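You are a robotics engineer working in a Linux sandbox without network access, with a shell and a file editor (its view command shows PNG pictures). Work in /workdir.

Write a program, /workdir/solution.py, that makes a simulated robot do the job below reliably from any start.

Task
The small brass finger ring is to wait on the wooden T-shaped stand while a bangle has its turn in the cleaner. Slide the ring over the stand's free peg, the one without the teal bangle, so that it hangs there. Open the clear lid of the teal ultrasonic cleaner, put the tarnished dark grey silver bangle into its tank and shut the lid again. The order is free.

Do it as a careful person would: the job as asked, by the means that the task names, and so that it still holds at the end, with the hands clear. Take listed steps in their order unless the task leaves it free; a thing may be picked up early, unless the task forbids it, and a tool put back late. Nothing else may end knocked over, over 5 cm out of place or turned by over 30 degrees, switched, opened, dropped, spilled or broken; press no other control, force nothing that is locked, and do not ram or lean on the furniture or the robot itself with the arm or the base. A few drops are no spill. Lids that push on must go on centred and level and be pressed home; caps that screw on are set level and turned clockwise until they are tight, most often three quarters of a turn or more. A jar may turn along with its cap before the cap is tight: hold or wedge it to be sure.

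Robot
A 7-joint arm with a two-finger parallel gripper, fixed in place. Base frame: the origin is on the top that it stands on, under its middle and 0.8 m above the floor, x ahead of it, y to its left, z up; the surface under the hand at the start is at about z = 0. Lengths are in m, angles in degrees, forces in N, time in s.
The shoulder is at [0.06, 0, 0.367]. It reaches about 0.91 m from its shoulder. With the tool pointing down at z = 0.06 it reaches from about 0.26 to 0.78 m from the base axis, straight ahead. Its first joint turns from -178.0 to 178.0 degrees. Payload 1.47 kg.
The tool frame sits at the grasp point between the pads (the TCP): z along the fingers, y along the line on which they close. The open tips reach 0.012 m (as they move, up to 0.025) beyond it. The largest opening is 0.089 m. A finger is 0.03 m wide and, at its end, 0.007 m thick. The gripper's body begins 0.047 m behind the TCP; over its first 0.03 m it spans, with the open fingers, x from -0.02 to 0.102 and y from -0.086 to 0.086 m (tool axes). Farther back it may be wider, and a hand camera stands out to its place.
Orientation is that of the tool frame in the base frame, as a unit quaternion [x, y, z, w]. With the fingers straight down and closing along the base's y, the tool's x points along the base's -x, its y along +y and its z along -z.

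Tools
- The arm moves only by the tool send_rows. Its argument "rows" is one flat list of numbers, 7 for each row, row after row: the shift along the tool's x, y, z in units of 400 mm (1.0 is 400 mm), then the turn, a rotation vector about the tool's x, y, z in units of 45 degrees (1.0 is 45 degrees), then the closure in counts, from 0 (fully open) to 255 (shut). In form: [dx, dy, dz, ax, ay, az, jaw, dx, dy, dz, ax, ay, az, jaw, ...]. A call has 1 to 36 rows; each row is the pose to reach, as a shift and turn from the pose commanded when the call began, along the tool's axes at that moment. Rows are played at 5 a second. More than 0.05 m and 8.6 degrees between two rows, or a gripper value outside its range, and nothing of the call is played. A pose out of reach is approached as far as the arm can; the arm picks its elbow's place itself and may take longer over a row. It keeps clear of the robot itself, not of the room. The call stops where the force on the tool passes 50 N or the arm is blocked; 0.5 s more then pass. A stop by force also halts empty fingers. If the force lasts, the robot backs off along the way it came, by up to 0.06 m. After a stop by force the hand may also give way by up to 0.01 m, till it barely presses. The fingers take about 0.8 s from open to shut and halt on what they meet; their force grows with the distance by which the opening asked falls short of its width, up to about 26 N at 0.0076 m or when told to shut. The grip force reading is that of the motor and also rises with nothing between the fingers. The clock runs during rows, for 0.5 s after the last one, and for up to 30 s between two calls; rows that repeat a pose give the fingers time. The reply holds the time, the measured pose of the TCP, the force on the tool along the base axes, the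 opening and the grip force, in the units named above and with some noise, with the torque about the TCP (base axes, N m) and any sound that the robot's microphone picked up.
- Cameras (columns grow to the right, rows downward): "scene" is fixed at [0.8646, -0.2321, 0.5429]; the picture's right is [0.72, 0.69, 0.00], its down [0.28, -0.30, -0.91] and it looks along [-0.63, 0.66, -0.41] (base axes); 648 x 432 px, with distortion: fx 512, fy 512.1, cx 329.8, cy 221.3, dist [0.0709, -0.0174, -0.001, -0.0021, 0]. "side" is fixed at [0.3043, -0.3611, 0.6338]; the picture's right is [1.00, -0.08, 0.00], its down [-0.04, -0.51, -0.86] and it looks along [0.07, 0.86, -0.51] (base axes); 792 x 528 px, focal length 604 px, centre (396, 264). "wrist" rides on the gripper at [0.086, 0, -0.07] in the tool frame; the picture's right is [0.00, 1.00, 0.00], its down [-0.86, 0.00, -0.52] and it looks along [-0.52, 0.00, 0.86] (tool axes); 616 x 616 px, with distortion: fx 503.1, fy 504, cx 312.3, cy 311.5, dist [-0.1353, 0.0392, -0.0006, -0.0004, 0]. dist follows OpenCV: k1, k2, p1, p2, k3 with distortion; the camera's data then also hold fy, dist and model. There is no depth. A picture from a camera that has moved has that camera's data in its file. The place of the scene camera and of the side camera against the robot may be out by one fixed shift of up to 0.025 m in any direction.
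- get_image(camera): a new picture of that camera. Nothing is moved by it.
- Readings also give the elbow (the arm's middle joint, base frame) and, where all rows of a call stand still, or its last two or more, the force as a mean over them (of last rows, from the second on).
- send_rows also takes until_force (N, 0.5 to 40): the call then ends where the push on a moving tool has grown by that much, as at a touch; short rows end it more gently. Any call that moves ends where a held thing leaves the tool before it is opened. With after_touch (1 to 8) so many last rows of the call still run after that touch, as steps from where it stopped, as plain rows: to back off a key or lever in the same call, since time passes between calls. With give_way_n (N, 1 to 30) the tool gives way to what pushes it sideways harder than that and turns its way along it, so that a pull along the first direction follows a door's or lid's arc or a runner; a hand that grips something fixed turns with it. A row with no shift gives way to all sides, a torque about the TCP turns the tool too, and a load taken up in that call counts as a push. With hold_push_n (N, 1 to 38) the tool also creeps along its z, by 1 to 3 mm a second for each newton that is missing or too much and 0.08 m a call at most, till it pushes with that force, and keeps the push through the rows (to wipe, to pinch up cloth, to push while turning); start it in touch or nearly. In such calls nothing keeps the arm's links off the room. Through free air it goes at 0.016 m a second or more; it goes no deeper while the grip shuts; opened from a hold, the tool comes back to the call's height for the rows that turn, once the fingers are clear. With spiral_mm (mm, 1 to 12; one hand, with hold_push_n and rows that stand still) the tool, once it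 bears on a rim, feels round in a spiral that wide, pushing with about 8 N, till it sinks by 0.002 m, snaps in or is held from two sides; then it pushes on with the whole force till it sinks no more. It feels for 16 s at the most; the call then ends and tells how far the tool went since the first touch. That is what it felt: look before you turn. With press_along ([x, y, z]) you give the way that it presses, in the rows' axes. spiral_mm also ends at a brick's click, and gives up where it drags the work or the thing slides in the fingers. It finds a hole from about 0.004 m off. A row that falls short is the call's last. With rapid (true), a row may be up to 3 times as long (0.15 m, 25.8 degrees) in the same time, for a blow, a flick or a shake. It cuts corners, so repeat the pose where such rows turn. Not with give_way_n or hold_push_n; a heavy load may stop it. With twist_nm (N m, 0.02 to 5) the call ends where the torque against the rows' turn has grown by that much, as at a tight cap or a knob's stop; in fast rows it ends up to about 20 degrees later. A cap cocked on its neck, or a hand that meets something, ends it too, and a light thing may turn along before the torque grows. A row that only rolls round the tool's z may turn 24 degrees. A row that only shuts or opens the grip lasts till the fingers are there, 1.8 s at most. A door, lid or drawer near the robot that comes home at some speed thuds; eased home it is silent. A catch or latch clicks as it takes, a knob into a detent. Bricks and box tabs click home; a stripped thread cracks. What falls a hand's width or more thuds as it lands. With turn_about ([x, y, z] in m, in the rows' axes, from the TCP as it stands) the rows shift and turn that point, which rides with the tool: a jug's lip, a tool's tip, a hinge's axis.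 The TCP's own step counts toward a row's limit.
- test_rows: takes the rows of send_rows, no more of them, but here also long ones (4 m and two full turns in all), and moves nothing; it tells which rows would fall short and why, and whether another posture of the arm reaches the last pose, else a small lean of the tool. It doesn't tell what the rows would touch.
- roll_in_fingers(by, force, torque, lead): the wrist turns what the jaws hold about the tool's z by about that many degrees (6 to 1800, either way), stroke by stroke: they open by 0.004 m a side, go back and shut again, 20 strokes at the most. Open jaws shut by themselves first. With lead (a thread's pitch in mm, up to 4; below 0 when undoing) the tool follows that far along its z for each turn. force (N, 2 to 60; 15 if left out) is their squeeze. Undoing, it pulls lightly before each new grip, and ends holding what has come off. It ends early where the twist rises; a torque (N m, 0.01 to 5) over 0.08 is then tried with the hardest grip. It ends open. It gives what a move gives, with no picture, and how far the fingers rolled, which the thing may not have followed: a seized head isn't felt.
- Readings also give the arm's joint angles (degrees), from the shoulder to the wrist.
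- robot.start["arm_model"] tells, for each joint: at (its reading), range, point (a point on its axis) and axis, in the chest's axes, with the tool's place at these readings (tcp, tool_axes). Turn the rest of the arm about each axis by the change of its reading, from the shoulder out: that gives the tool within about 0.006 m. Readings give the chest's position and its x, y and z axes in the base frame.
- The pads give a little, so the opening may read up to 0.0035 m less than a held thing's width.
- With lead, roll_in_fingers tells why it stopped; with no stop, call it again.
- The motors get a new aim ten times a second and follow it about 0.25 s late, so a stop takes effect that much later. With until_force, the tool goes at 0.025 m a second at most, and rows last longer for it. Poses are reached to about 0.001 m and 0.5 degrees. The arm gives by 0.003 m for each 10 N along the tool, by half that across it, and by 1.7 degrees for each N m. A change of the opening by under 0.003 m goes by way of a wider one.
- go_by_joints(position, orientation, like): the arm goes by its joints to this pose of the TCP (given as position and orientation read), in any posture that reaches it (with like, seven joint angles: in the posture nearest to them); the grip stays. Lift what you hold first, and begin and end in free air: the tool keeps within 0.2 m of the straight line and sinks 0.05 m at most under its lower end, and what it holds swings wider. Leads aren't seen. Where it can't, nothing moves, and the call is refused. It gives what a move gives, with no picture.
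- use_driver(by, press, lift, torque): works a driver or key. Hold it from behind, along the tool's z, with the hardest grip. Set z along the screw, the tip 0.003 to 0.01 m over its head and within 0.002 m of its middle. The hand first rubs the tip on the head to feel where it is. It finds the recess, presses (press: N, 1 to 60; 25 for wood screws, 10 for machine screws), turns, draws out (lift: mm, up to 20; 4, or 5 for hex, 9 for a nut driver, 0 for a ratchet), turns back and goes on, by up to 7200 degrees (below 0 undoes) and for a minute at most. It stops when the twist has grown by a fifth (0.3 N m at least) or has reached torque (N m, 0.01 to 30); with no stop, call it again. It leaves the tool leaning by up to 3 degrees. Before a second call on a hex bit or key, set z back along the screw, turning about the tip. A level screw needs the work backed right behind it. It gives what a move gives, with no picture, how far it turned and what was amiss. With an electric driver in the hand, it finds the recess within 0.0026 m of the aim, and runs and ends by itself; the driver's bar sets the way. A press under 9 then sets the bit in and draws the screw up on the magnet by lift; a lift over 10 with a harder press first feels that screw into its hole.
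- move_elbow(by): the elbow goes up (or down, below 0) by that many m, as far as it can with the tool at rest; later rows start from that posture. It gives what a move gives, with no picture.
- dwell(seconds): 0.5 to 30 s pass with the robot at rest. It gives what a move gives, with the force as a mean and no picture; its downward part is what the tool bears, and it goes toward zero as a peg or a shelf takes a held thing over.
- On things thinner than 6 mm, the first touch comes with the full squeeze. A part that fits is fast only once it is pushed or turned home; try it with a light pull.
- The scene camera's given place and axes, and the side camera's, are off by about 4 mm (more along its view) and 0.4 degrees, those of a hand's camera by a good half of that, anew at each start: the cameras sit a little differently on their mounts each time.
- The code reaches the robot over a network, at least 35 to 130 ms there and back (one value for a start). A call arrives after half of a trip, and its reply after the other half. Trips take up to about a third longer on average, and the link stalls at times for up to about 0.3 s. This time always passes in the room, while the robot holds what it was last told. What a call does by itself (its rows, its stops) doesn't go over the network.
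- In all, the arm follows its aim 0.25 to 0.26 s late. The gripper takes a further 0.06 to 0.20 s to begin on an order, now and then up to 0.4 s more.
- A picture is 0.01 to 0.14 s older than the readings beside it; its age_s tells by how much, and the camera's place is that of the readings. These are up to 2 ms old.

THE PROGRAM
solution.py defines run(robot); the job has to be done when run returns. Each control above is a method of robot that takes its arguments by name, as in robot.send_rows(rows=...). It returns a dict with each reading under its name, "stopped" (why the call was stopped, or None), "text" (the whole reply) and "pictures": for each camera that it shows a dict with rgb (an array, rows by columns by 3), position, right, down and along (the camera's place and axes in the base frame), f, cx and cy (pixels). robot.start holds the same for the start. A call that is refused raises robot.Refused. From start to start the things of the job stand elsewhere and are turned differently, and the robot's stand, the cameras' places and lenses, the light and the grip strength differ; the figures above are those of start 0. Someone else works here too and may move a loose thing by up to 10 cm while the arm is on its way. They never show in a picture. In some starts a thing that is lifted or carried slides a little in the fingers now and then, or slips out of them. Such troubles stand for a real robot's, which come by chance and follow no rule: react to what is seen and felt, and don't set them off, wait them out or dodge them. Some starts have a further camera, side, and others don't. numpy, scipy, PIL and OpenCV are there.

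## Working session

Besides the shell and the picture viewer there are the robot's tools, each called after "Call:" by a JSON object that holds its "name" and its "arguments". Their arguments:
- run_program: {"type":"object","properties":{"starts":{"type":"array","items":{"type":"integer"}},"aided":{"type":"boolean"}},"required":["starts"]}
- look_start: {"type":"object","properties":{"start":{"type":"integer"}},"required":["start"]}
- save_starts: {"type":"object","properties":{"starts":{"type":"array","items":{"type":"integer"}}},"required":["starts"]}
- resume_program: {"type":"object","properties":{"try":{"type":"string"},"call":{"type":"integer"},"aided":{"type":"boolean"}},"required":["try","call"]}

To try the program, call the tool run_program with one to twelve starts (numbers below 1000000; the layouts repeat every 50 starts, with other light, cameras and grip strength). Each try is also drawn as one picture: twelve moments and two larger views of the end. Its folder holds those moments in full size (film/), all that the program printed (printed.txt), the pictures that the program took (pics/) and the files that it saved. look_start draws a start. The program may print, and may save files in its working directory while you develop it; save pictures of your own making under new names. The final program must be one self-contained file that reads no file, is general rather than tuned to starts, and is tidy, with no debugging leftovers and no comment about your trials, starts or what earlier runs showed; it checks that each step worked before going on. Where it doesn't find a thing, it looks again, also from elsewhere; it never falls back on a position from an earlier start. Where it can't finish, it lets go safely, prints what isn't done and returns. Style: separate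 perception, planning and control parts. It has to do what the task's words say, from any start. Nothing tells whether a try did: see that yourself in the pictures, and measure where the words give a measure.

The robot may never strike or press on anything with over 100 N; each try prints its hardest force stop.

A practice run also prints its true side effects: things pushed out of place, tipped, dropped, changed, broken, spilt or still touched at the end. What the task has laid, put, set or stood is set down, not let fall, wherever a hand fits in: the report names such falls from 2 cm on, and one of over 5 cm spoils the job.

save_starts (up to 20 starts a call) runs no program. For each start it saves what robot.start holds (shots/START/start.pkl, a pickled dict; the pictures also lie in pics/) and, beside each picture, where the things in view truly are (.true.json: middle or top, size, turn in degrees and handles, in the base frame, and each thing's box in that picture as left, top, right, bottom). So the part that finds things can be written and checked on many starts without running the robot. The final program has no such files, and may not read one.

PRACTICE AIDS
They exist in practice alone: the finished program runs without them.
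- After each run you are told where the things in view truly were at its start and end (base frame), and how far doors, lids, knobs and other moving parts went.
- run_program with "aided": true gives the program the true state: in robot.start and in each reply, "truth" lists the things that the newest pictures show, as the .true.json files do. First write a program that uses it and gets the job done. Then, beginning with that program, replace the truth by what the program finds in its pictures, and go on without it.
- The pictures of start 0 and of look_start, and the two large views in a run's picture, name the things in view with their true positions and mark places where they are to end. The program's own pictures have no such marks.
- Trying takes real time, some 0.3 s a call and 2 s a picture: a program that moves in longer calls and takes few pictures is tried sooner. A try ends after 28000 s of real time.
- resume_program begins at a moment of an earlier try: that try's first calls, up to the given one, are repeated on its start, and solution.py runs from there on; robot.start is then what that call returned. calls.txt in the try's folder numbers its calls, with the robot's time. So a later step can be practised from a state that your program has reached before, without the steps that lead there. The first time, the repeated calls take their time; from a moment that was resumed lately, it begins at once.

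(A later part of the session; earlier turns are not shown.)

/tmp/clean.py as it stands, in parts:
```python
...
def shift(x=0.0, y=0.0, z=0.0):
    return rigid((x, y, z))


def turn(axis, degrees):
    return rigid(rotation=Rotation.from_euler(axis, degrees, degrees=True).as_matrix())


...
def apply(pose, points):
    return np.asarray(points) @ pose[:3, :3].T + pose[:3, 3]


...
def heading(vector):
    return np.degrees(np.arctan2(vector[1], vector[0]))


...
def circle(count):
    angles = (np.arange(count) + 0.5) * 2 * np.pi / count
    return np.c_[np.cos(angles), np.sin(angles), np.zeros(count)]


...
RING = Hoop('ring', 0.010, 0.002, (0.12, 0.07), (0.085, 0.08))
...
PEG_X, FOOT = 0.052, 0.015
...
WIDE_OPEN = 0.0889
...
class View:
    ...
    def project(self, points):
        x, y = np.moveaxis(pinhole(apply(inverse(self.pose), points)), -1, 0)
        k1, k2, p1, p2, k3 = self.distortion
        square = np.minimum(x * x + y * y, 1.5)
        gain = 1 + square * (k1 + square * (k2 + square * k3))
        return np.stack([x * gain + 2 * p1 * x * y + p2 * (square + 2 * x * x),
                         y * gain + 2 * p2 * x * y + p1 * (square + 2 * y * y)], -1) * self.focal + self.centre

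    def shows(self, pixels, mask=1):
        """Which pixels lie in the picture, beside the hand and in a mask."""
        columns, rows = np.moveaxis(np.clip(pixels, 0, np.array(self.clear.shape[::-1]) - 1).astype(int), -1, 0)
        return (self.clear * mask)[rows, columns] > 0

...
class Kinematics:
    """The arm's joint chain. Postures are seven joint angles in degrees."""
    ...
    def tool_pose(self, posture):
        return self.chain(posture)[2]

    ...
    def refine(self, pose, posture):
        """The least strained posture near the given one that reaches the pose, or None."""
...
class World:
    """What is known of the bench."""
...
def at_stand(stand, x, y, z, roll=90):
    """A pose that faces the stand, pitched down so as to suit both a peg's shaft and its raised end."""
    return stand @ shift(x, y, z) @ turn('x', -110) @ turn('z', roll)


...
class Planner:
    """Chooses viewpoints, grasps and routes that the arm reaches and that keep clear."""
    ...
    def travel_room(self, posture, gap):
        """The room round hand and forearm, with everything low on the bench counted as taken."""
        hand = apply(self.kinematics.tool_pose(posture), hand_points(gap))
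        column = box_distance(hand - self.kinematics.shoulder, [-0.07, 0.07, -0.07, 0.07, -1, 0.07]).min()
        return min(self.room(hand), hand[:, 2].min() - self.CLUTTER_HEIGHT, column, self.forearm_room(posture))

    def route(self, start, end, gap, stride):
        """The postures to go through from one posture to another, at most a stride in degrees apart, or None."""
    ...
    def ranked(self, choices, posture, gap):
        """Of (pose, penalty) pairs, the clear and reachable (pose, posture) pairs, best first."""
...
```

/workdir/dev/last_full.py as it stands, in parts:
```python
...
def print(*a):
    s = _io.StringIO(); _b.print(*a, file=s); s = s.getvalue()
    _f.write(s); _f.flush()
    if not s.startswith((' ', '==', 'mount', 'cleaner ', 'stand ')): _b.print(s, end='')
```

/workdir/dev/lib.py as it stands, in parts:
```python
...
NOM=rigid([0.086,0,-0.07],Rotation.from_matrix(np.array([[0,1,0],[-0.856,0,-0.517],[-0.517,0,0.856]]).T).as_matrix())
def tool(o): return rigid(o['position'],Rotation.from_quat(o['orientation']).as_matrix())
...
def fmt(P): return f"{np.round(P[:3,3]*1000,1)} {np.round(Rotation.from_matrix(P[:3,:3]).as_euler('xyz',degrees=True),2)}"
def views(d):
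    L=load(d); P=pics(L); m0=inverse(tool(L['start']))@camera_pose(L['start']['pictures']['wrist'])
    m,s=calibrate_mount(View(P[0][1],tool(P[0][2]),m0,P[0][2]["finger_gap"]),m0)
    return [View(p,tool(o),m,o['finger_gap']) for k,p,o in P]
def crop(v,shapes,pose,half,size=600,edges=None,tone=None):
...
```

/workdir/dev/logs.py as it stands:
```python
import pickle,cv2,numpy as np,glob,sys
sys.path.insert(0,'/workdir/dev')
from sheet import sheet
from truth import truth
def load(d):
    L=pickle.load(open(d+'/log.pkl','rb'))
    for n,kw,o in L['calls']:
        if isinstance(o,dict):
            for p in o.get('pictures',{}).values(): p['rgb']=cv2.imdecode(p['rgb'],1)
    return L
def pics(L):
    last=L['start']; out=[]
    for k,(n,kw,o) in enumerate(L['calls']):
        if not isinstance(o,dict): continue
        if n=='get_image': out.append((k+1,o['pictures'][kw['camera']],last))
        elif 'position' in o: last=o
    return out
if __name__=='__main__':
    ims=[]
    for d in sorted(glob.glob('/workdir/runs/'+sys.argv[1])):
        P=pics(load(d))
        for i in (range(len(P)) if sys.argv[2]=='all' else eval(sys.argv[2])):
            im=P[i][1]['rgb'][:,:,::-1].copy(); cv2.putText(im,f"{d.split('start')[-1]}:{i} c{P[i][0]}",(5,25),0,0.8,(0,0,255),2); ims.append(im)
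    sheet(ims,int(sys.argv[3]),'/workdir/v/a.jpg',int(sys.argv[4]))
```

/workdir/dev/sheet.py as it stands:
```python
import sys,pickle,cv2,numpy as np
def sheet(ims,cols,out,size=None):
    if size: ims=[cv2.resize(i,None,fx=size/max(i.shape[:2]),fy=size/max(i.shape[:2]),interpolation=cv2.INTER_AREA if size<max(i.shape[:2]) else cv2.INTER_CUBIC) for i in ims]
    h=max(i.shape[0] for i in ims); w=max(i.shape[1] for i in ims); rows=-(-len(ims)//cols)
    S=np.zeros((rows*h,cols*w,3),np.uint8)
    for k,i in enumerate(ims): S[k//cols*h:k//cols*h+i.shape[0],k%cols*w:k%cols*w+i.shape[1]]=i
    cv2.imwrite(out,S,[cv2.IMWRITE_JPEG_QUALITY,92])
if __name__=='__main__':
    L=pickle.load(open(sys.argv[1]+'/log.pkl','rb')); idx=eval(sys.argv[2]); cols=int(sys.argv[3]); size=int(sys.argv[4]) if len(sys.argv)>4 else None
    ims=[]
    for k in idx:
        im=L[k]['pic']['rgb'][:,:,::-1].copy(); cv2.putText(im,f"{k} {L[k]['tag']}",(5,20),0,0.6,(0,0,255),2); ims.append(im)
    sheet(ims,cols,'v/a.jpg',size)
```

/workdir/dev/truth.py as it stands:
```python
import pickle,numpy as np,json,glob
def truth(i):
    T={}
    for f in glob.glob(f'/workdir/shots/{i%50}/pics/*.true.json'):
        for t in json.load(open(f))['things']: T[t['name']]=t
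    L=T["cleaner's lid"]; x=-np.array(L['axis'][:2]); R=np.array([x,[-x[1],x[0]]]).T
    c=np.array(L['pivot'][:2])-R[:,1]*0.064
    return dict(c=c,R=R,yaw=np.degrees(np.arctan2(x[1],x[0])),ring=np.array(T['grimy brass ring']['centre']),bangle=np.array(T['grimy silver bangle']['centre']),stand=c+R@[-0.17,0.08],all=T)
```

```bash
cd /workdir; grep -v trim runs/045_start102/dev.txt | grep -E "travel|refused|==|clear way|sight|ring \[|loose" | sed -n '1,62p' | cut -c1-170; cat dev/lib.py
```

```text
== get_bearings
    travel [ 443.6 -103.2  414.5] [-179.9  -40.1  -15. ] [-15. -44.  -0. 157.   0.  27.  -0.] legs 3
   [refused] go_by_joints it found no way there; nothing moved
    travel [ 443.6 -103.2  414.5] [-179.9  -40.1  -15. ] [-15. -44.  -0. 157.   0.  27.  -0.] legs 2
    travel [ 441.7 -102.2  416. ] [-180.   -40.   -14.9] [-15. -45.  -0. 157.   0.  28.  -0.] legs 1
    travel [441.7 102.3 416. ] [-180.   -40.    15.1] [ 15. -45.  -0. 157.   0.  28.  -0.] legs 1
    ring [0.2716 0.0549 0.002 ] strength 0.68 support 1.00 96 [0.065 0.041] mismatch 0.74
    travel [ 339.6 -279.4  416. ] [-180.   -40.   -44.9] [-45. -45.  -0. 157.   0.  28.  -0.] legs 1
    travel [339.4 279.4 416. ] [-180.   -40.    45.1] [ 45. -45.  -0. 157.   0.  28.  -0.] legs 2
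== open_lid
    travel [510.6 324.5 242.4] [-179.9  -13.   -98.7] [ 41.  28.  -2.  92.  -8.  70. 141.] legs 3
    travel [509.8 209.9 194.8] [-100.     0.     0.2] [ -7.  33.   4. 122.  82.  80. -65.] legs 4
    travel [508.7 323.8 242. ] [-179.9  -13.   -98.7] [ 41.  28.  -2.  92.  -8.  70. 141.] legs 2
== hang_ring
    travel [347.9 310.6 260.7] [-176.5  -69.9   87. ] [  22.   -4.   -0.  154.   98.   62. -147.] legs 6
    travel [281.2  17.6 199.3] [-179.9  -31.   104.6] [ -16.  -24.   -3.  164.   28.   61. -142.] legs 2
    ring [0.27   0.0571 0.002 ] strength 1.29 support 0.80 96 [0.111 0.058] mismatch 0.19
    travel [291.5 -21.6 185.7] [-179.9    4.   -74.7] [ -8. -35.   0. 173.   6.  43.  63.] legs 4
    ring [0.27   0.0571 0.002 ] strength 1.30 support 0.80 96 [0.111 0.058] mismatch 0.18
    ring [0.2696 0.0552 0.002 ] strength 1.40 support 0.80 96 [0.117 0.06 ] mismatch 0.13
    travel [270.   57.1 164.6] [ 180.   -0. -120.] [ 14. -36.   2. 178.   2.  38. 134.] legs 2
    ring [0.2696 0.0563 0.002 ] strength 1.83 support 0.75 96 [0.141 0.071] mismatch 0.25
    ring [0.2699 0.0561 0.002 ] strength 1.83 support 0.73 96 [0.141 0.07 ] mismatch 0.25
    held ring [ 3.4 -0.3 11.1] [ 0.3 -2.2 -0. ] support 0.60 77 gap 0.0237
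    held ring [-0.1  0.4 11.6] [ 1.3 13.7  0.2] support 0.57 79 gap 0.0237
    travel [347.3 310.7 261.4] [-176.3  -70.1   86.9] [  22.   -4.   -0.  154.   98.   62. -147.] legs 3
    travel [347.3 311.1 261.2] [-176.3  -70.1   86.6] [  22.   -4.   -0.  154.   98.   62. -147.] legs 1
    travel [280.   19.8 199.3] [-179.9  -31.   105.3] [ -16.  -24.   -3.  165.   28.   61. -142.] legs 2
    travel [291.6 -21.6 185.7] [-179.9    4.   -74.7] [ -8. -35.   0. 173.   6.  43.  63.] legs 4
    travel [ 441.7 -102.2  416. ] [-180.   -40.   -14.9] [-15. -45.  -0. 157.   0.  28.  -0.] legs 2
    travel [441.7 102.3 416. ] [-180.   -40.    15.1] [ 15. -45.  -0. 157.   0.  28.  -0.] legs 1
    travel [ 339.6 -279.4  416. ] [-180.   -40.   -44.9] [-45. -45.  -0. 157.   0.  28.  -0.] legs 1
    travel [339.4 279.4 416. ] [-180.   -40.    45.1] [ 45. -45.  -0. 157.   0.  28.  -0.] legs 2
    travel [ 162.5 -381.7  416. ] [-180.   -40.   -74.9] [-75. -45.  -0. 157.   0.  28.  -0.] legs 2
   [refused] go_by_joints it found no way there; nothing moved
    travel [ 162.5 -381.7  416. ] [-180.   -40.   -74.9] [-75. -45.  -0. 157.   0.  28.  -0.] legs 1
   [refused] go_by_joints it found no way there; nothing moved
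    travel [ 162.5 -381.7  416. ] [-180.   -40.   -74.9] [-75. -45.  -0. 157.   0.  28.  -0.] legs 2
   [refused] go_by_joints it found no way there; nothing moved
look_from: there is no clear way to where the hand has to go
    travel [162.2 381.5 416. ] [-180.   -40.    75.1] [ 75. -45.  -0. 157.   0.  28.  -0.] legs 2
    travel [413.7  96.1 199.3] [-179.9  -31.   111.3] [   0.    1.    0.  140.   35.   56. -136.] legs 3
    travel [429.6  56.1 185.7] [-179.9    4.   -68.7] [  7.  -3.   0. 147.   6.  38.  71.] legs 4
    travel [243.  234.6 199.3] [-179.9  -31.   -45.3] [ 69. -10.   1. 152. -34.  57. 139.] legs 2
    travel [269.6 125.5 185.7] [-179.9    4.   -90.3] [ 28. -35.   2. 174.   7.  39. 114.] legs 1
    travel [131.  169.6 199.3] [-179.9  -31.   -76.1] [ 48. -24.  34. 160.  -0.  68. 153.] legs 1
    travel [249.2  66.2 251.3] [-179.9    4.   -31.1] [ 16. -54.   0. 170.   3.  67.  46.] legs 3
    travel [264.5 -45.5 251.3] [-179.9    4.   -12.5] [-13. -49.  -0. 168.   0.  65.  -0.] legs 1
    travel [ 208.6 -125.4  251.3] [-179.9    4.   -57.5] [-42. -54.   0. 170.   1.  68.  15.] legs 1
    travel [285.7 -57.7 199.3] [-179.9  -31.  -113.8] [  6. -22.   3. 163. -29.  60. 141.] legs 3
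    travel [ 299.5 -168.9  185.7] [-179.9    4.   -68.8] [-36. -17.   0. 160.   3.  41.  30.] legs 2
    travel [402.   20.6 199.3] [-179.9  -31.   -92.9] [ 19.  -2.   0. 145. -35.  56. 137.] legs 2
    travel [395.8 -99.4 185.7] [-179.9    4.   -92.9] [-18.  -8.   0. 151.   6.  37.  70.] legs 2
hang_ring: the ring is not in sight
    travel [347.4 311.3 261.1] [-176.3  -70.    86.7] [  22.   -4.   -0.  154.   98.   62. -147.] legs 4
== load_bangle
    travel [488.6   8.8 199.3] [-179.9  -31.    96.4] [ -13.   11.    1.  128.   35.   57. -132.] legs 2
    travel [494.5 -30.1 185.7] [-179.9    4.   -83.1] [ -5.   7.  -0. 134.   6.  40.  73.] legs 4
    travel [484.7  50.8 155.5] [-180.    0. -105.] [  8.   9.  -1. 138.   0.  33. 112.] legs 1
    travel [479.4 335.8 236.6] [-179.9  -31.    38.7] [ 39.   7.   0. 139.   1.   3.  -0.] legs 4
== shut_lid
    travel [510.3 451.1 295.4] [172.4   0.    0.1] [48. 42. -1. 62. -5. 82. 48.] legs 2
import sys,glob,time; sys.path.insert(0,'/workdir/dev')
from logs import *
for _f in sorted(glob.glob('/workdir/src/[0-4]_*.py')): exec(compile(open(_f).read(),_f,'exec'))
np.set_printoptions(precision=4,suppress=True,linewidth=170)
NOM=rigid([0.086,0,-0.07],Rotation.from_matrix(np.array([[0,1,0],[-0.856,0,-0.517],[-0.517,0,0.856]]).T).as_matrix())
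def tool(o): return rigid(o['position'],Rotation.from_quat(o['orientation']).as_matrix())
def draw(v,shapes,pose,im=None,scale=1,col=(255,0,255)):
    if im is None: im=cv2.resize(v.rgb[:,:,::-1],None,fx=scale,fy=scale,interpolation=cv2.INTER_CUBIC)
    for s in shapes:
        p,_=s.outline(inverse(pose)@v.pose)
        for u in (v.project(apply(pose,p))+.5)*scale-.5:
            if abs(u).max()<1e4: cv2.circle(im,tuple(np.round(u*16).astype(int)),10,col,-1,cv2.LINE_AA,4)
    return im
def fmt(P): return f"{np.round(P[:3,3]*1000,1)} {np.round(Rotation.from_matrix(P[:3,:3]).as_euler('xyz',degrees=True),2)}"
def views(d):
    L=load(d); P=pics(L); m0=inverse(tool(L['start']))@camera_pose(L['start']['pictures']['wrist'])
    m,s=calibrate_mount(View(P[0][1],tool(P[0][2]),m0,P[0][2]["finger_gap"]),m0)
    return [View(p,tool(o),m,o['finger_gap']) for k,p,o in P]
def crop(v,shapes,pose,half,size=600,edges=None,tone=None):
    u=v.project(pose[:3,3]); sc=size/(2*half); M=np.array([[sc,0,size/2-sc*u[0]],[0,sc,size/2-sc*u[1]]])
    im=cv2.warpAffine(v.rgb[:,:,::-1],M,(size,size),flags=cv2.INTER_CUBIC)
    for s in shapes:
        p,_=s.outline(inverse(pose)@v.pose)
        for q in v.project(apply(pose,p))@M[:,:2].T+M[:,2]: cv2.circle(im,tuple(np.round(q*16).astype(int)),20,(255,0,255),-1,cv2.LINE_AA,4)
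        if edges:
            for q in find_edges(v,s,pose,edges,0.015,tone)[1]@M[:,:2].T+M[:,2]: cv2.circle(im,tuple(np.round(q*16).astype(int)),20,(0,255,0),-1,cv2.LINE_AA,4)
    return im
```

```bash
cd /workdir; grep -v trim runs/045_start102/dev.txt | grep -E "hanging|held|on peg|stand \[|teal" | cut -c1-170; echo; grep -v trim runs/045_start119/dev.txt | sed -n '18,42p' | cut -c1-170;  grep -h hanging runs/04[15]_*/dev.txt | awk '{print $(NF-1)}' | sort | tr '\n' ' '
```

```text
  stand [341.2 441.6   1.8] [0.2 1.3 0.2] support 0.92 465
    teal 0.97 0.02
    held ring [ 3.4 -0.3 11.1] [ 0.3 -2.2 -0. ] support 0.60 77 gap 0.0237
  stand [340.8 441.4   1.8] [0.2 1.3 0.3] tip [397.8 403.6 218.5] support 0.90 816
    held ring [-0.1  0.4 11.6] [ 1.3 13.7  0.2] support 0.57 79 gap 0.0237
  ring on peg [ -0.9 -12.8  -0.5] support 0.92 411
  stand [341.2 441.6   1.5] [0.1 1.3 0.1] support 0.89 462
    teal 0.96 0.01
    hanging [ 52.4 -12.3 207. ] [91.   0.  -3.6] support 0.48 96
  stand [341.3 441.6   1.4] [0.1 1.3 0.1] support 0.89 462
    teal 0.96 0.01
  stand [341.1 441.9   1.6] [0.2 1.2 0.1] support 0.91 465
    teal 0.96 0.01
    hanging [ 52.4 -12.4 207. ] [90.3  0.  -3.3] support 0.51 96

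  cleaner [610.  360.6  -0. ] [0.  0.  0.1] support 0.86 318
    tab [-0.   0.3  0. ] [-0. -0.  0.] support 0.23 57 contrast 0.71
== hang_ring
    travel [446.8 310.3 261.5] [-175.4  -69.9   85.9] [  15.   10.    1.  136.   91.   65. -142.] legs 5
  stand [440.  440.6   1.3] [0.  1.4 0.5] support 0.90 454
    teal 0.86 0.00
    travel [593.  -11.  194.4] [-179.9  -31.1   93. ] [ -15.   28.    3.  105.   33.   61. -125.] legs 1
    ring [0.5921 0.0276 0.002 ] strength 1.57 support 1.00 96 [0.127 0.064] mismatch 0.11
    travel [596.  -50.8 182. ] [-179.9    3.9  -87. ] [ -7.  24.  -0. 111.   5.  46.  77.] legs 4
    ring [0.5921 0.0276 0.002 ] strength 1.59 support 1.00 96 [0.127 0.064] mismatch 0.11
    ring [0.5922 0.0293 0.002 ] strength 1.66 support 0.71 96 [0.12  0.054] mismatch 0.19
    reach (240, 0, 0.0325, 0.024, True) cost 0.10
    travel [592.1  27.6 164.6] [ 180.    0. -120.] [  4.  24.  -1. 113.   1.  42. 122.] legs 1
    ring [0.5922 0.0281 0.002 ] strength 1.93 support 0.98 96 [0.152 0.072] mismatch 0.38
    ring [0.592 0.028 0.002] strength 1.96 support 0.96 96 [0.148 0.065] mismatch 0.33
    touch [ 0.2 -0.5  0.2] growth 0.0004
    gripped 0.0238 9.8 [ 0.2 -0.6 -0.2]
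      low 0.035 0 (0.1, 0.9) 10 room 0.007 doubt 0
    rim touch [-0.3  0.2 -0.5] 0.0238 10.0
    straight 0.01873578641179499
    held ring [-2.4 -0.4 12.3] [ 0.7 -2.3 -0. ] support 0.66 79 gap 0.0237
  stand [440.3 440.7   1.8] [0.1 1.4 0.2] tip [497.6 402.9 218.4] support 0.93 819
    held ring [-0.9 -0.3 11. ] [ 0.8 -1.6 -0. ] support 0.73 78 gap 0.0237
  ring on peg [ -0.4 -16.8  -4.4] support 0.97 390
ring_hangs: there is no clear way to where the hand has to go
0.23 0.25 0.25 0.25 0.26 0.26 0.27 0.28 0.30 0.48 0.51 0.61 0.62 0.62 0.64 0.65 0.66 0.66 0.68 0.68 0.69 0.70 0.70 0.72 0.74 0.75 0.80 0.81 
```

```bash
cd /workdir; for f in runs/0[2-4]*/dev.txt; do grep hanging $f | awk -v f=$f '{s=$(NF-1); if (s>0.29 && s<0.6) print f, $0}'; done | cut -c1-140; echo; grep -h hanging runs/0[2-4]*/dev.txt | awk '{printf "%.1f\n", int($(NF-1)*10)/10}' | sort | uniq -c
cat > dev/t40.py <<'E'
from lib import *
L=load('/workdir/runs/045_start119'); kin=Kinematics(L['start'])
calls=L['calls']
# last reading before the first swing after threading
idx=[i for i,(n,k,o) in enumerate(calls) if n=='get_image']
for i,(n,k,o) in enumerate(calls):
    if isinstance(o,dict) and 'position' in o and abs(o['position'][2]-0.22)<0.03 and o['position'][1]>0.33 and o['position'][0]<0.52: print(i,n,fmt(tool(o)),o['finger_gap'],o['joint angles'])
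E
cd dev; python t40.py | head -30
```

```text
runs/022_start10/dev.txt     hanging [ 51.5  13.4 207. ] [96.9  0.2 -3.1] support 0.32 96
runs/028_start8/dev.txt     hanging [ 51.1  13.4 206.9] [97.8 -0.1  1.7] support 0.30 96
runs/030_start18/dev.txt     hanging [ 51.2 -27.7 207. ] [94.8  0.  -0.5] support 0.31 96
runs/030_start22/dev.txt     hanging [ 52.3  -9.2 206.9] [92.1 -0.1  5.3] support 0.58 96
runs/030_start4/dev.txt     hanging [ 51.4 -28.3 207. ] [96.2 -0.2  2.8] support 0.30 96
runs/030_start4/dev.txt     hanging [ 51.2 -22.5 207. ] [94.3 -0.   0.2] support 0.30 96
runs/031_start30/dev.txt     hanging [ 51.5  13.3 207. ] [98.7 -0.3  4.1] support 0.30 96
runs/031_start30/dev.txt     hanging [ 52.9 -12.9 207.1] [88.8  0.   4.9] support 0.55 96
runs/031_start31/dev.txt     hanging [ 52.2 -13.9 207. ] [95.3  0.2 -5.2] support 0.58 96
runs/031_start33/dev.txt     hanging [ 52.  -15.9 207.1] [89.9 -0.  -6.2] support 0.53 96
runs/033_start14/dev.txt     hanging [ 52.1 -13.2 207.1] [ 93.    0.3 -11.7] support 0.56 96
runs/036_start30/dev.txt     hanging [ 51.7  13.7 207. ] [96.6 -0.3  5.7] support 0.30 96
runs/036_start30/dev.txt     hanging [ 51.4  13.5 207. ] [98.5 -0.3  3.4] support 0.32 96
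runs/036_start30/dev.txt     hanging [ 51.9  13.7 207. ] [96.8 -0.5  8.2] support 0.30 96
runs/036_start60/dev.txt     hanging [ 51.5  13.8 207. ] [96.4 -0.3  5.5] support 0.31 96
runs/037_start13/dev.txt     hanging [ 52.3  13.6 207.1] [95.2 -0.4  8.3] support 0.30 96
runs/037_start14/dev.txt     hanging [ 51.4  13.7 207. ] [97.1 -0.2  3.5] support 0.30 96
runs/038_start13/dev.txt     hanging [ 52.4  13.9 207.1] [94.3 -0.2  4.8] support 0.31 96
runs/040_start8/dev.txt     hanging [ 51.4  13.2 207. ] [98.1 -0.4  5.5] support 0.31 96
runs/041_start57/dev.txt     hanging [ 51.4  13.6 207. ] [96.9 -0.2  3. ] support 0.30 96
runs/042_start14/dev.txt     hanging [ 51.1  13.2 206.9] [99.3 -0.3  3.6] support 0.30 96
runs/042_start14/dev.txt     hanging [ 51.5  13.5 207. ] [97.3 -0.4  6.7] support 0.30 96
runs/043_start8/dev.txt     hanging [ 51.1  13.3 206.9] [97.7 -0.2  2.8] support 0.30 96
runs/044_start14/dev.txt     hanging [ 51.8  -8.5 207. ] [89.1  0.   2.2] support 0.58 96
runs/045_start102/dev.txt     hanging [ 52.4 -12.3 207. ] [91.   0.  -3.6] support 0.48 96
runs/045_start102/dev.txt     hanging [ 52.4 -12.4 207. ] [90.3  0.  -3.3] support 0.51 96

      3 0.0
     84 0.2
     18 0.3
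      1 0.4
      7 0.5
     37 0.6
     24 0.7
      3 0.8
72 send_rows [497.3 345.8 232. ] [176.27  70.16 -92.92] 0.0237 [-34.5, 41.0, 60.8, 124.1, 70.9, 34.9, 41.7]
73 dwell [497.3 345.7 231.9] [176.08  70.09 -93.05] 0.0237 [-34.5, 40.9, 60.8, 124.1, 70.9, 34.9, 41.7]
75 send_rows [497.3 381.2 224.2] [176.14  70.11 -93.11] 0.0237 [-28.5, 44.7, 60.3, 120.8, 73.2, 30.4, 40.3]
76 send_rows [497.5 390.4 220.2] [176.08  70.09 -93.05] 0.0237 [-26.8, 45.9, 60.0, 119.7, 73.7, 29.3, 39.8]
77 send_rows [495.9 398.5 215.3] [176.14  70.11 -93.11] 0.0237 [-25.4, 47.2, 59.8, 118.9, 74.4, 28.1, 38.8]
78 send_rows [496.6 413.7 214.2] [176.14  70.11 -93.11] 0.0237 [-22.9, 48.5, 59.7, 117.1, 75.1, 26.6, 38.6]
79 send_rows [497.  414.  212.1] [176.08  70.09 -93.05] 0.0237 [-22.8, 48.8, 59.5, 117.0, 75.1, 26.6, 38.4]
80 dwell [497.  413.9 212.1] [176.08  70.09 -93.05] 0.0237 [-22.8, 48.8, 59.5, 117.0, 75.1, 26.6, 38.4]
82 send_rows [497. 414. 212.] [176.08  70.09 -93.05] 0.0318 [-22.8, 48.8, 59.5, 117.0, 75.1, 26.6, 38.4]
83 send_rows [496.7 414.5 215.1] [176.14  70.11 -93.11] 0.0318 [-23.4, 49.2, 60.6, 117.2, 74.2, 25.8, 39.0]
84 send_rows [496.6 398.5 215.6] [176.08  70.09 -93.05] 0.0318 [-25.9, 47.8, 60.5, 119.0, 73.6, 27.5, 39.2]
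85 send_rows [496.8 390.1 221. ] [176.27  70.16 -92.92] 0.0318 [-27.4, 46.3, 60.8, 120.0, 73.2, 28.8, 40.0]
86 send_rows [497.2 381.7 224.7] [176.27  70.16 -92.92] 0.0318 [-28.9, 45.1, 60.9, 120.8, 72.7, 29.9, 40.6]
87 send_rows [497.  346.3 231.5] [176.08  70.09 -93.05] 0.0318 [-34.5, 41.2, 60.9, 124.1, 70.8, 34.6, 41.7]
```

```bash
cd /workdir/dev; cat > t41.py <<'E'
from lib import *
L=load('/workdir/runs/045_start119'); kin=Kinematics(L['start'])
w=World(); w.cleaner=shift(.610,.3606); w.stand=shift(.4403,.4407,.0018)@turn('y',1.4); w.lid=98.7; w.free_peg=PEG_X
pl=Planner(kin,w,NOM)
start=np.array([-34.5, 41.2, 60.9, 124.1, 70.8, 34.6, 41.7])
ch=[(at_stand(w.stand @ turn('z', yaw), 0, -0.13, 0.26, roll=-90), abs(yaw)) for yaw in (0, -15, 15, -30, 30)]
opts=pl.ranked(ch,start,WIDE_OPEN)
print(len(opts), pl.travel_room(start,0.032))
def tucked(p):
    b=heading(kin.tool_pose(p)[:3,3]-kin.shoulder); return np.array([b,-30,0,140,0,35,p[6]])
for pose,end in opts:
    print(end.round(), pl.travel_room(end,0.032), pl.route(start,end,0.032,60) is not None)
end=opts[0][1]
for a,b in ((start,end),(start,tucked(start)),(tucked(start),tucked(end)),(tucked(end),end)):
    print(np.array([pl.travel_room(p,0.032) for p in np.linspace(a,b,16)])*1000//1)
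up=kin.refine(shift(z=.1)@kin.tool_pose(start),start); print(up)
print(np.array([pl.travel_room(p,0.032) for p in np.linspace(start,up,16)])*1000//1)
E
python t41.py
```

```text
5 0.02706439335061536
[  15.   10.    1.  136.   91.   65. -142.] 0.07061718750388461 False
[  10.   23.    3.  118.   74.   76. -138.] 0.06153223897412023 False
[  25.   -1.    0.  150.  114.   53. -148.] 0.06154252660099702 False
[   9.   38.    5.   95.   62.   87. -133.] 0.04698564087410675 False
[  17.  -10.   23.  157.  147.   42. -157.] 0.04588769966961018 False
[27. 23. 23. 25. 27. 35. 38. 39. 42. 47. 51. 52. 54. 58. 64. 70.]
[ 27.  22.  24.  32.  43.  49.  53.  58.  63.  73.  88. 109. 134. 160. 188. 215.]
[215. 213. 211. 211. 211. 211. 213. 212. 211. 210. 210. 211. 213. 215. 215. 212.]
[212. 193. 174. 158. 143. 130. 118. 107.  98.  90.  83.  77.  73.  70.  71.  70.]
[ 17.2836  10.6172   1.5361 123.6807  87.0241  63.5744  50.9058]
[27. 24. 24. 25. 26. 28. 29. 30. 31. 31. 34. 40. 46. 54. 69. 88.]
```

```bash
cd /workdir; grep -v trim runs/045_start129/dev.txt | grep -v -E "travel|bangle \[|stand \[|teal|hanging|low 0" | sed -n '/== hang_ring/,/== load/p' | uniq -c | cut -c1-175 | head -110; cat dev/logs.py | head -40
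```

```text
      1 == hang_ring
      1     ring [0.4079 0.0753 0.002 ] strength 1.61 support 0.99 96 [0.128 0.07 ] mismatch 0.10
      1     ring [0.4079 0.0753 0.002 ] strength 1.61 support 0.99 96 [0.128 0.07 ] mismatch 0.09
      1     ring [0.4081 0.0729 0.002 ] strength 1.57 support 0.86 96 [0.119 0.064] mismatch 0.08
      1     reach (240, 0, 0.0325, 0.024, True) cost 0.14
      1     ring [0.4079 0.0738 0.002 ] strength 1.99 support 0.89 96 [0.151 0.074] mismatch 0.37
      1     ring [0.4081 0.0739 0.002 ] strength 2.00 support 0.81 96 [0.147 0.073] mismatch 0.31
      1     touch [-0.3  0.8  0.1] growth 0.0004
      1     gripped 0.0235 9.4 [-0.5  0.8 -0.4]
      1     rim touch [ 2.5 -1.3  0.1] 0.0235 9.3
      1 hang_ring: the ring slipped out of the fingers
      1     ring [0.5139 0.3415 0.002 ] strength 1.33 support 0.44 96 [0.089 0.047] mismatch 0.46
      1     ring [0.5114 0.341  0.0364] strength 1.57 support 1.00 96 [0.126 0.068] mismatch 0.07
      1     ring [0.5058 0.3386 0.0934] strength 0.26 support 0.21 96 [0.04  0.021] mismatch 1.13
      1     ring [0.516  0.3401 0.002 ] strength 1.38 support 0.44 96 [0.087 0.047] mismatch 0.48
      1     ring [0.5114 0.341  0.0364] strength 1.57 support 1.00 96 [0.126 0.068] mismatch 0.07
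      1     ring [0.5058 0.3386 0.0934] strength 0.26 support 0.21 96 [0.04  0.021] mismatch 1.13
      1     ring [0.5052 0.3471 0.002 ] strength 1.38 support 0.46 96 [0.091 0.047] mismatch 0.44
      1     ring [0.512  0.3397 0.0364] strength 1.57 support 0.92 96 [0.119 0.062] mismatch 0.10
      1     ring [0.5217 0.326  0.0934] strength 0.31 support 0.21 96 [0.038 0.02 ] mismatch 1.16
     11     reach None cost inf
      1 hang_ring: the ring lies where the hand cannot get at it
      1     ring [0.5118 0.3401 0.002 ] strength 1.43 support 0.49 96 [0.096 0.058] mismatch 0.32
      1     ring [0.5127 0.3405 0.0364] strength 1.57 support 1.00 96 [0.12  0.072] mismatch 0.03
      1     ring [0.5149 0.3412 0.0934] strength 0.42 support 0.24 96 [0.044 0.03 ] mismatch 1.02
      1     ring [0.5118 0.3404 0.002 ] strength 1.43 support 0.50 96 [0.096 0.059] mismatch 0.31
      1     ring [0.5127 0.3405 0.0364] strength 1.57 support 1.00 96 [0.12  0.072] mismatch 0.03
      1     ring [0.5149 0.3412 0.0934] strength 0.42 support 0.24 96 [0.044 0.03 ] mismatch 1.02
      1     ring [0.4884 0.3442 0.002 ] strength 1.31 support 0.48 96 [0.093 0.051] mismatch 0.40
      1     ring [0.5114 0.3401 0.0364] strength 1.54 support 0.96 96 [0.125 0.068] mismatch 0.06
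      1     ring [0.4968 0.3418 0.0157] strength 0.70 support 0.75 96 [0.122 0.066] mismatch 0.05
      4     reach None cost inf
      1     reach ('[518.2 347.7  61.9] [155.5  10.9 -76.2]', array([ 0.02 , -0.004,  0.   ])) cost 0.77
      1     drag touch [-0.9  0.   1.7]
      1     ring [0.5254 0.3362 0.002 ] strength 1.37 support 0.52 96 [0.095 0.058] mismatch 0.33
      1     ring [0.5258 0.3373 0.0364] strength 1.51 support 1.00 96 [0.121 0.073] mismatch 0.04
      1     ring [0.5273 0.3395 0.0934] strength 0.37 support 0.24 96 [0.044 0.03 ] mismatch 1.02
      1     ring [0.524  0.3373 0.002 ] strength 1.40 support 0.50 96 [0.097 0.059] mismatch 0.30
      1     ring [0.5258 0.3373 0.0364] strength 1.51 support 1.00 96 [0.121 0.073] mismatch 0.04
      1     ring [0.5273 0.3395 0.0934] strength 0.37 support 0.24 96 [0.044 0.03 ] mismatch 1.02
      1     ring [0.5012 0.3393 0.002 ] strength 1.29 support 0.49 96 [0.093 0.052] mismatch 0.39
      1     ring [0.5245 0.3369 0.0364] strength 1.47 support 0.98 96 [0.121 0.068] mismatch 0.03
      1     ring [0.5664 0.3313 0.0934] strength 0.13 support 0.17 96 [0.041 0.024] mismatch 1.09
      3     reach None cost inf
      1     reach ('[521.7 342.4  62.3] [-167.7  -11.7  151.2]', array([0.017, 0.011, 0.   ])) cost 0.78
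      1     drag touch [0.3 0.3 1.9]
      1     ring [0.5387 0.344  0.002 ] strength 1.38 support 0.48 96 [0.095 0.061] mismatch 0.32
      1     ring [0.5389 0.3455 0.0364] strength 1.58 support 1.00 96 [0.123 0.076] mismatch 0.09
      1     ring [0.5403 0.3439 0.0934] strength 0.40 support 0.23 96 [0.05  0.036] mismatch 0.92
      1     ring [0.5388 0.344  0.002 ] strength 1.36 support 0.48 96 [0.095 0.061] mismatch 0.32
      1     ring [0.5389 0.3455 0.0364] strength 1.58 support 1.00 96 [0.123 0.076] mismatch 0.09
      1     ring [0.5403 0.3439 0.0934] strength 0.40 support 0.23 96 [0.05  0.036] mismatch 0.92
      1     ring [0.5147 0.3473 0.002 ] strength 1.29 support 0.48 96 [0.091 0.049] mismatch 0.43
      1     ring [0.5385 0.3451 0.0364] strength 1.47 support 0.97 96 [0.121 0.067] mismatch 0.04
      9     reach None cost inf
      1     reach ('[539.6 352.   62.3] [167.7  11.7 -73.8]', array([ 0.02 , -0.004,  0.   ])) cost 0.77
      1     drag touch [0.1 0.5 2.4]
      1     ring [0.5458 0.3437 0.002 ] strength 1.38 support 0.47 96 [0.092 0.055] mismatch 0.38
      1     ring [0.5469 0.3445 0.0364] strength 1.54 support 1.00 96 [0.12 0.07] mismatch 0.01
      1     ring [0.5478 0.343  0.0934] strength 0.45 support 0.19 96 [0.039 0.027] mismatch 1.09
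      1     ring [0.5444 0.3448 0.002 ] strength 1.37 support 0.49 96 [0.093 0.056] mismatch 0.37
      1     ring [0.5469 0.3445 0.0364] strength 1.54 support 1.00 96 [0.12 0.07] mismatch 0.01
      1     ring [0.5478 0.343  0.0934] strength 0.45 support 0.19 96 [0.039 0.027] mismatch 1.09
      1     ring [0.5225 0.3466 0.002 ] strength 1.23 support 0.48 96 [0.089 0.05 ] mismatch 0.44
      1     ring [0.5462 0.3442 0.0364] strength 1.44 support 0.94 96 [0.12  0.066] mismatch 0.05
      1     ring [0.5867 0.3394 0.0934] strength 0.20 support 0.19 96 [0.044 0.025] mismatch 1.06
      1     reach (270, 0, 0.0325, 0.024, True) cost 0.83
      1     ring [0.5461 0.3437 0.0364] strength 1.18 support 0.57 96 [0.087 0.055] mismatch 0.43
      1 hang_ring: the ring is no longer where it was seen
      1     ring [0.5473 0.3429 0.002 ] strength 1.42 support 0.48 96 [0.095 0.06 ] mismatch 0.32
      1     ring [0.5471 0.3442 0.0364] strength 1.57 support 1.00 96 [0.121 0.076] mismatch 0.08
      1     ring [0.5447 0.3455 0.0934] strength 0.42 support 0.21 96 [0.049 0.036] mismatch 0.94
      1     ring [0.5476 0.3448 0.002 ] strength 1.37 support 0.47 96 [0.098 0.063] mismatch 0.27
      1     ring [0.5471 0.3442 0.0364] strength 1.57 support 1.00 96 [0.121 0.076] mismatch 0.08
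      1     ring [0.5447 0.3455 0.0934] strength 0.42 support 0.21 96 [0.049 0.036] mismatch 0.94
      1     ring [0.5231 0.349  0.002 ] strength 1.27 support 0.46 96 [0.09 0.05] mismatch 0.43
      1     ring [0.546  0.3443 0.0364] strength 1.46 support 0.94 96 [0.121 0.066] mismatch 0.05
      1     ring [0.5866 0.3393 0.0934] strength 0.21 support 0.17 96 [0.044 0.026] mismatch 1.06
      1     reach (270, 0, 0.0325, 0.024, True) cost 1.83
      1     ring [0.5465 0.3438 0.0364] strength 1.11 support 0.52 96 [0.074 0.045] mismatch 0.63
      1 hang_ring: the ring is no longer where it was seen
      1     ring [0.5472 0.3433 0.002 ] strength 1.35 support 0.49 96 [0.094 0.059] mismatch 0.33
      1     ring [0.5469 0.3445 0.0364] strength 1.57 support 1.00 96 [0.121 0.075] mismatch 0.06
      1     ring [0.5455 0.3439 0.0934] strength 0.45 support 0.20 96 [0.042 0.031] mismatch 1.04
      1     ring [0.5475 0.3453 0.002 ] strength 1.37 support 0.47 96 [0.096 0.061] mismatch 0.31
      1     ring [0.5469 0.3445 0.0364] strength 1.57 support 1.00 96 [0.121 0.075] mismatch 0.06
      1     ring [0.5455 0.3439 0.0934] strength 0.45 support 0.20 96 [0.042 0.031] mismatch 1.04
      1     ring [0.5235 0.3485 0.002 ] strength 1.25 support 0.46 96 [0.092 0.051] mismatch 0.40
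      1     ring [0.5462 0.344  0.0364] strength 1.46 support 0.92 96 [0.122 0.066] mismatch 0.05
      1     ring [0.5866 0.3392 0.0934] strength 0.19 support 0.18 96 [0.047 0.025] mismatch 1.02
     10     reach None cost inf
      1     reach ('[545.1 350.8  62.3] [167.7  11.7 -51.3]', array([0.02 , 0.004, 0.   ])) cost 0.79
      1     drag touch [0.1 0.2 2.3]
      1     ring [0.5639 0.3472 0.002 ] strength 1.45 support 0.45 96 [0.099 0.058] mismatch 0.29
      1     ring [0.5649 0.3479 0.0364] strength 1.58 support 1.00 96 [0.125 0.073] mismatch 0.07
      1     ring [0.5637 0.3471 0.0934] strength 0.43 support 0.19 96 [0.04  0.028] mismatch 1.07
      1     ring [0.565  0.3467 0.002 ] strength 1.40 support 0.46 96 [0.096 0.057] mismatch 0.32
      1     ring [0.5649 0.3479 0.0364] strength 1.58 support 1.00 96 [0.125 0.073] mismatch 0.07
      1     ring [0.5637 0.3471 0.0934] strength 0.43 support 0.19 96 [0.04  0.028] mismatch 1.07
      1     ring [0.5396 0.3496 0.002 ] strength 1.29 support 0.47 96 [0.092 0.049] mismatch 0.42
      1     ring [0.3741 0.4756 0.002 ] strength 0.11 support 0.40 96 [0.068 0.059] mismatch 0.63
      1     ring [0.5637 0.347  0.0364] strength 1.49 support 0.91 96 [0.124 0.068] mismatch 0.06
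      1     reach (270, 0, 0.0325, 0.024, True) cost 0.53
      1     ring [0.5635 0.3476 0.0364] strength 1.18 support 0.46 96 [0.1   0.088] mismatch 0.32
      1     touch [-0.9 -1.6 -1.3] growth 0.0004
      1     gripped 0.024 10.0 [-0.7 -0.6 -1.9]
      1     ring [0.4041 0.2651 0.002 ] strength 1.49 support 0.96 96 [0.122 0.068] mismatch 0.04
      1     ring [0.4041 0.2651 0.002 ] strength 1.54 support 0.96 96 [0.122 0.068] mismatch 0.04
      1     ring [0.4039 0.2647 0.002 ] strength 1.55 support 0.78 96 [0.115 0.062] mismatch 0.12
      1     reach (270, 0, 0.0325, 0.024, True) cost 0.11
import pickle,cv2,numpy as np,glob,sys
sys.path.insert(0,'/workdir/dev')
from sheet import sheet
from truth import truth
def load(d):
    L=pickle.load(open(d+'/log.pkl','rb'))
    for n,kw,o in L['calls']:
        if isinstance(o,dict):
            for p in o.get('pictures',{}).values(): p['rgb']=cv2.imdecode(p['rgb'],1)
    return L
def pics(L):
    last=L['start']; out=[]
    for k,(n,kw,o) in enumerate(L['calls']):
        if not isinstance(o,dict): continue
        if n=='get_image': out.append((k+1,o['pictures'][kw['camera']],last))
        elif 'position' in o: last=o
    return out
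if __name__=='__main__':
    ims=[]
    for d in sorted(glob.glob('/workdir/runs/'+sys.argv[1])):
        P=pics(load(d))
        for i in (range(len(P)) if sys.argv[2]=='all' else eval(sys.argv[2])):
            im=P[i][1]['rgb'][:,:,::-1].copy(); cv2.putText(im,f"{d.split('start')[-1]}:{i} c{P[i][0]}",(5,25),0,0.8,(0,0,255),2); ims.append(im)
    sheet(ims,int(sys.argv[3]),'/workdir/v/a.jpg',int(sys.argv[4]))
```

```bash
cd /workdir/dev; cat t31.py; python t31.py 045_start129 "range(50,76)" | cut -c1-220; grep -h "rim touch" ../runs/04[15]_*/dev.txt
```

```text
from lib import *
L=load('/workdir/runs/'+sys.argv[1])
for k in eval(sys.argv[2]):
    n,kw,o=L['calls'][k-1]
    if isinstance(o,dict) and 'position' in o:
        print(k,n,{a:b for a,b in kw.items() if a not in('rows','position','orientation','like')},len(kw.get('rows',[]))//7,fmt(tool(o)),'F',o['wrist_force'],'T',o['torque'],o['finger_gap'],(o['stopped'] or '')[:60])
50 go_by_joints {} 0 [413.2  24.5 187. ] [-161.28  -15.22   54.12] F [0.5, -0.1, 0.1] T [0.01, -0.01, 0.02] 0.0885 
51 go_by_joints {} 0 [413.7  11.3 181.6] [-163.22    2.29   12.06] F [-0.4, 0.0, 1.0] T [0.01, -0.01, 0.04] 0.0885 
52 go_by_joints {} 0 [417.3   1.1 180.1] [-174.43    8.25  -33.19] F [-0.1, 0.2, 0.0] T [0.02, 0.04, 0.0] 0.0885 
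53 go_by_joints {} 0 [424.5  -5.5 180.5] [-179.83    3.81  -77.73] F [0.2, -0.3, -0.5] T [0.01, -0.01, -0.01] 0.0885 
54 dwell {'seconds': 0.5} 0 [424.6  -5.5 180.6] [-179.92    3.74  -77.57] F [-0.1, -1.5, -0.1] T [0.03, -0.03, 0.02] 0.0885 
56 send_rows {} 3 [424.7  -5.6 181.4] [-179.92    3.74  -77.57] F [-0.6, -1.3, -0.4] T [0.01, 0.02, -0.01] 0.0328 
57 go_by_joints {} 0 [418.1  35.4 172.4] [179.23   1.56 -98.93] F [-0.1, 0.0, 0.6] T [0.0, -0.01, -0.01] 0.0328 
58 go_by_joints {} 0 [408.   75.3 164.4] [ 179.98   -0.26 -119.9 ] F [-0.6, 0.9, 0.6] T [0.02, 0.0, 0.0] 0.0328 
59 send_rows {} 3 [408.3  74.9 164.6] [ 179.94   -0.1  -119.9 ] F [-0.3, 0.3, 0.8] T [0.0, 0.01, 0.01] 0.0328 
60 send_rows {'until_force': 5} 23 [408.6  74.5  75.1] [-179.96   -0.16 -119.74] F [-0.2, -0.1, 0.0] T [0.01, -0.01, 0.01] 0.0328 
61 dwell {'seconds': 0.5} 0 [408.4  74.3  75.2] [ 179.94   -0.1  -119.84] F [0.0, -0.1, 0.5] T [-0.03, -0.02, -0.03] 0.0328 
63 send_rows {'until_force': 5} 11 [408.3  74.4  35.3] [ 179.94   -0.1  -119.74] F [0.1, 0.0, 0.4] T [0.02, -0.03, -0.03] 0.0328 
64 dwell {'seconds': 0.5} 0 [408.1  74.3  35.4] [-179.96   -0.16 -119.9 ] F [-0.3, 0.2, -1.4] T [0.05, 0.0, 0.01] 0.0328 
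66 send_rows {'until_force': 3} 8 [407.5  74.6  24.9] [-179.96   -0.16 -119.74] F [-1.0, -0.2, 0.8] T [0.0, -0.05, -0.04] 0.0328 stopped in row 8: the force on the tool changed by as much a
67 send_rows {} 3 [407.6  74.7  25.4] [-179.96   -0.16 -119.74] F [-0.8, -0.2, 3.1] T [0.04, 0.01, 0.03] 0.0235 
68 send_rows {} 6 [409.   72.6  59.8] [-179.9    -0.06 -120.41] F [1.0, -0.1, -0.1] T [0.0, -0.01, 0.01] 0.0235 
69 send_rows {} 11 [408.  308.7  59.3] [179.92   0.24 -90.32] F [0.7, 0.7, -0.5] T [0.03, 0.0, -0.01] 0.0235 
70 send_rows {} 9 [484.6 335.8 117.9] [179.92   0.24 -90.32] F [-0.5, 0.4, -1.0] T [0.01, 0.0, 0.05] 0.0235 
71 send_rows {'until_force': 2} 2 [484.8 336.2 117. ] [179.92   0.24 -90.32] F [-0.3, -0.3, 0.1] T [0.01, -0.01, -0.01] 0.0235 stopped in row 2: the force on the tool changed by as much a
72 send_rows {} 3 [484.8 336.2 117. ] [179.92   0.24 -90.32] F [0.2, -0.3, -0.8] T [0.01, 0.03, -0.01] 0.0282 
73 send_rows {'until_force': 4} 5 [481.7 337.7 104.5] [179.92   0.08 -89.84] F [-0.3, 0.1, -0.8] T [-0.04, -0.01, 0.02] 0.0282 
74 send_rows {} 3 [482.1 337.8 104.7] [-180.      0.16  -89.84] F [1.2, -0.3, -0.7] T [0.02, -0.07, 0.03] 0.0203 
75 send_rows {} 5 [481.  336.8 132.1] [179.92   0.08 -89.84] F [0.3, -0.1, -0.1] T [0.03, 0.03, -0.02] 0.0203 
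    rim touch [-0.3 -1.2 -0.1] 0.0242 10.3
    rim touch [ 1.  -0.8 -0.1] 0.0235 8.1
    rim touch [ 0.3  0.1 -0.3] 0.0237 8.6
    rim touch [-0.9  0.  -0.8] 0.0237 8.4
    rim touch [-0.9 -0.2 -0.1] 0.0235 9.6
    rim touch [-0.7 -2.1 -0.4] 0.0236 8.3
    rim touch [-0.2 -1.6  0.3] 0.0241 10.1
    rim touch [0.9 0.2 0.2] 0.0236 9.2
    rim touch [-0.9 -0.  -0.2] 0.0241 11.2
    rim touch [-0.1  0.6  0.3] 0.0232 12.8
    rim touch [-0.7 -1.6  0.1] 0.024 10.7
    rim touch [-0.2  2.6  0.5] 0.0241 13.7
    rim touch [-0.3  0.2 -0.5] 0.0238 10.0
    rim touch [-1.3 -0.1 -0.3] 0.0242 13.6
    rim touch [-1.2  0.9 -0.6] 0.0236 7.7
    rim touch [ 2.5 -1.3  0.1] 0.0235 9.3
    rim touch [ 1.1 -0.5  0.3] 0.0237 9.4
    rim touch [-0.   1.2 -0.1] 0.024 10.0
    rim touch [0.3 0.9 0.1] 0.0239 10.7
```

```bash
cd /workdir/dev; cat > t42.py <<'E'
from lib import *
V=views('/workdir/runs/045_start129')
ims=[]
for i,v in enumerate(V):
    p=v.tool[:3,3]
    if abs(p[0]-0.555)<0.02 and abs(p[1]-0.345)<0.01 and p[2]<0.125:
        place=shift(0.5469,0.3445,0.0364) if p[0]<0.555 else shift(0.5640,0.3476,0.0364)
        print(i,fmt(v.tool),v.shows(v.project(apply(place, circle(32) * RING.radius)), v.bare).mean())
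        ims.append(crop(v,[RING],place,110,400))
sheet(ims,3,'/workdir/v/a.jpg',400)
E
python t42.py
```

```text
24 [547.1 351.2 109.8] [179.92   0.08 -90.  ] 0.0
25 [546.1 349.6  69.5] [179.92   0.08 -90.  ] 0.53125
30 [546.8 348.7 110. ] [180.     0.16 -90.  ] 0.03125
31 [545.9 349.8  70.6] [180.     0.16 -90.  ] 0.53125
38 [564.7 347.8 109. ] [-179.92   -0.08  -89.84] 0.0
39 [562.6 347.4  70.1] [-179.92   -0.08  -89.84] 0.375
```

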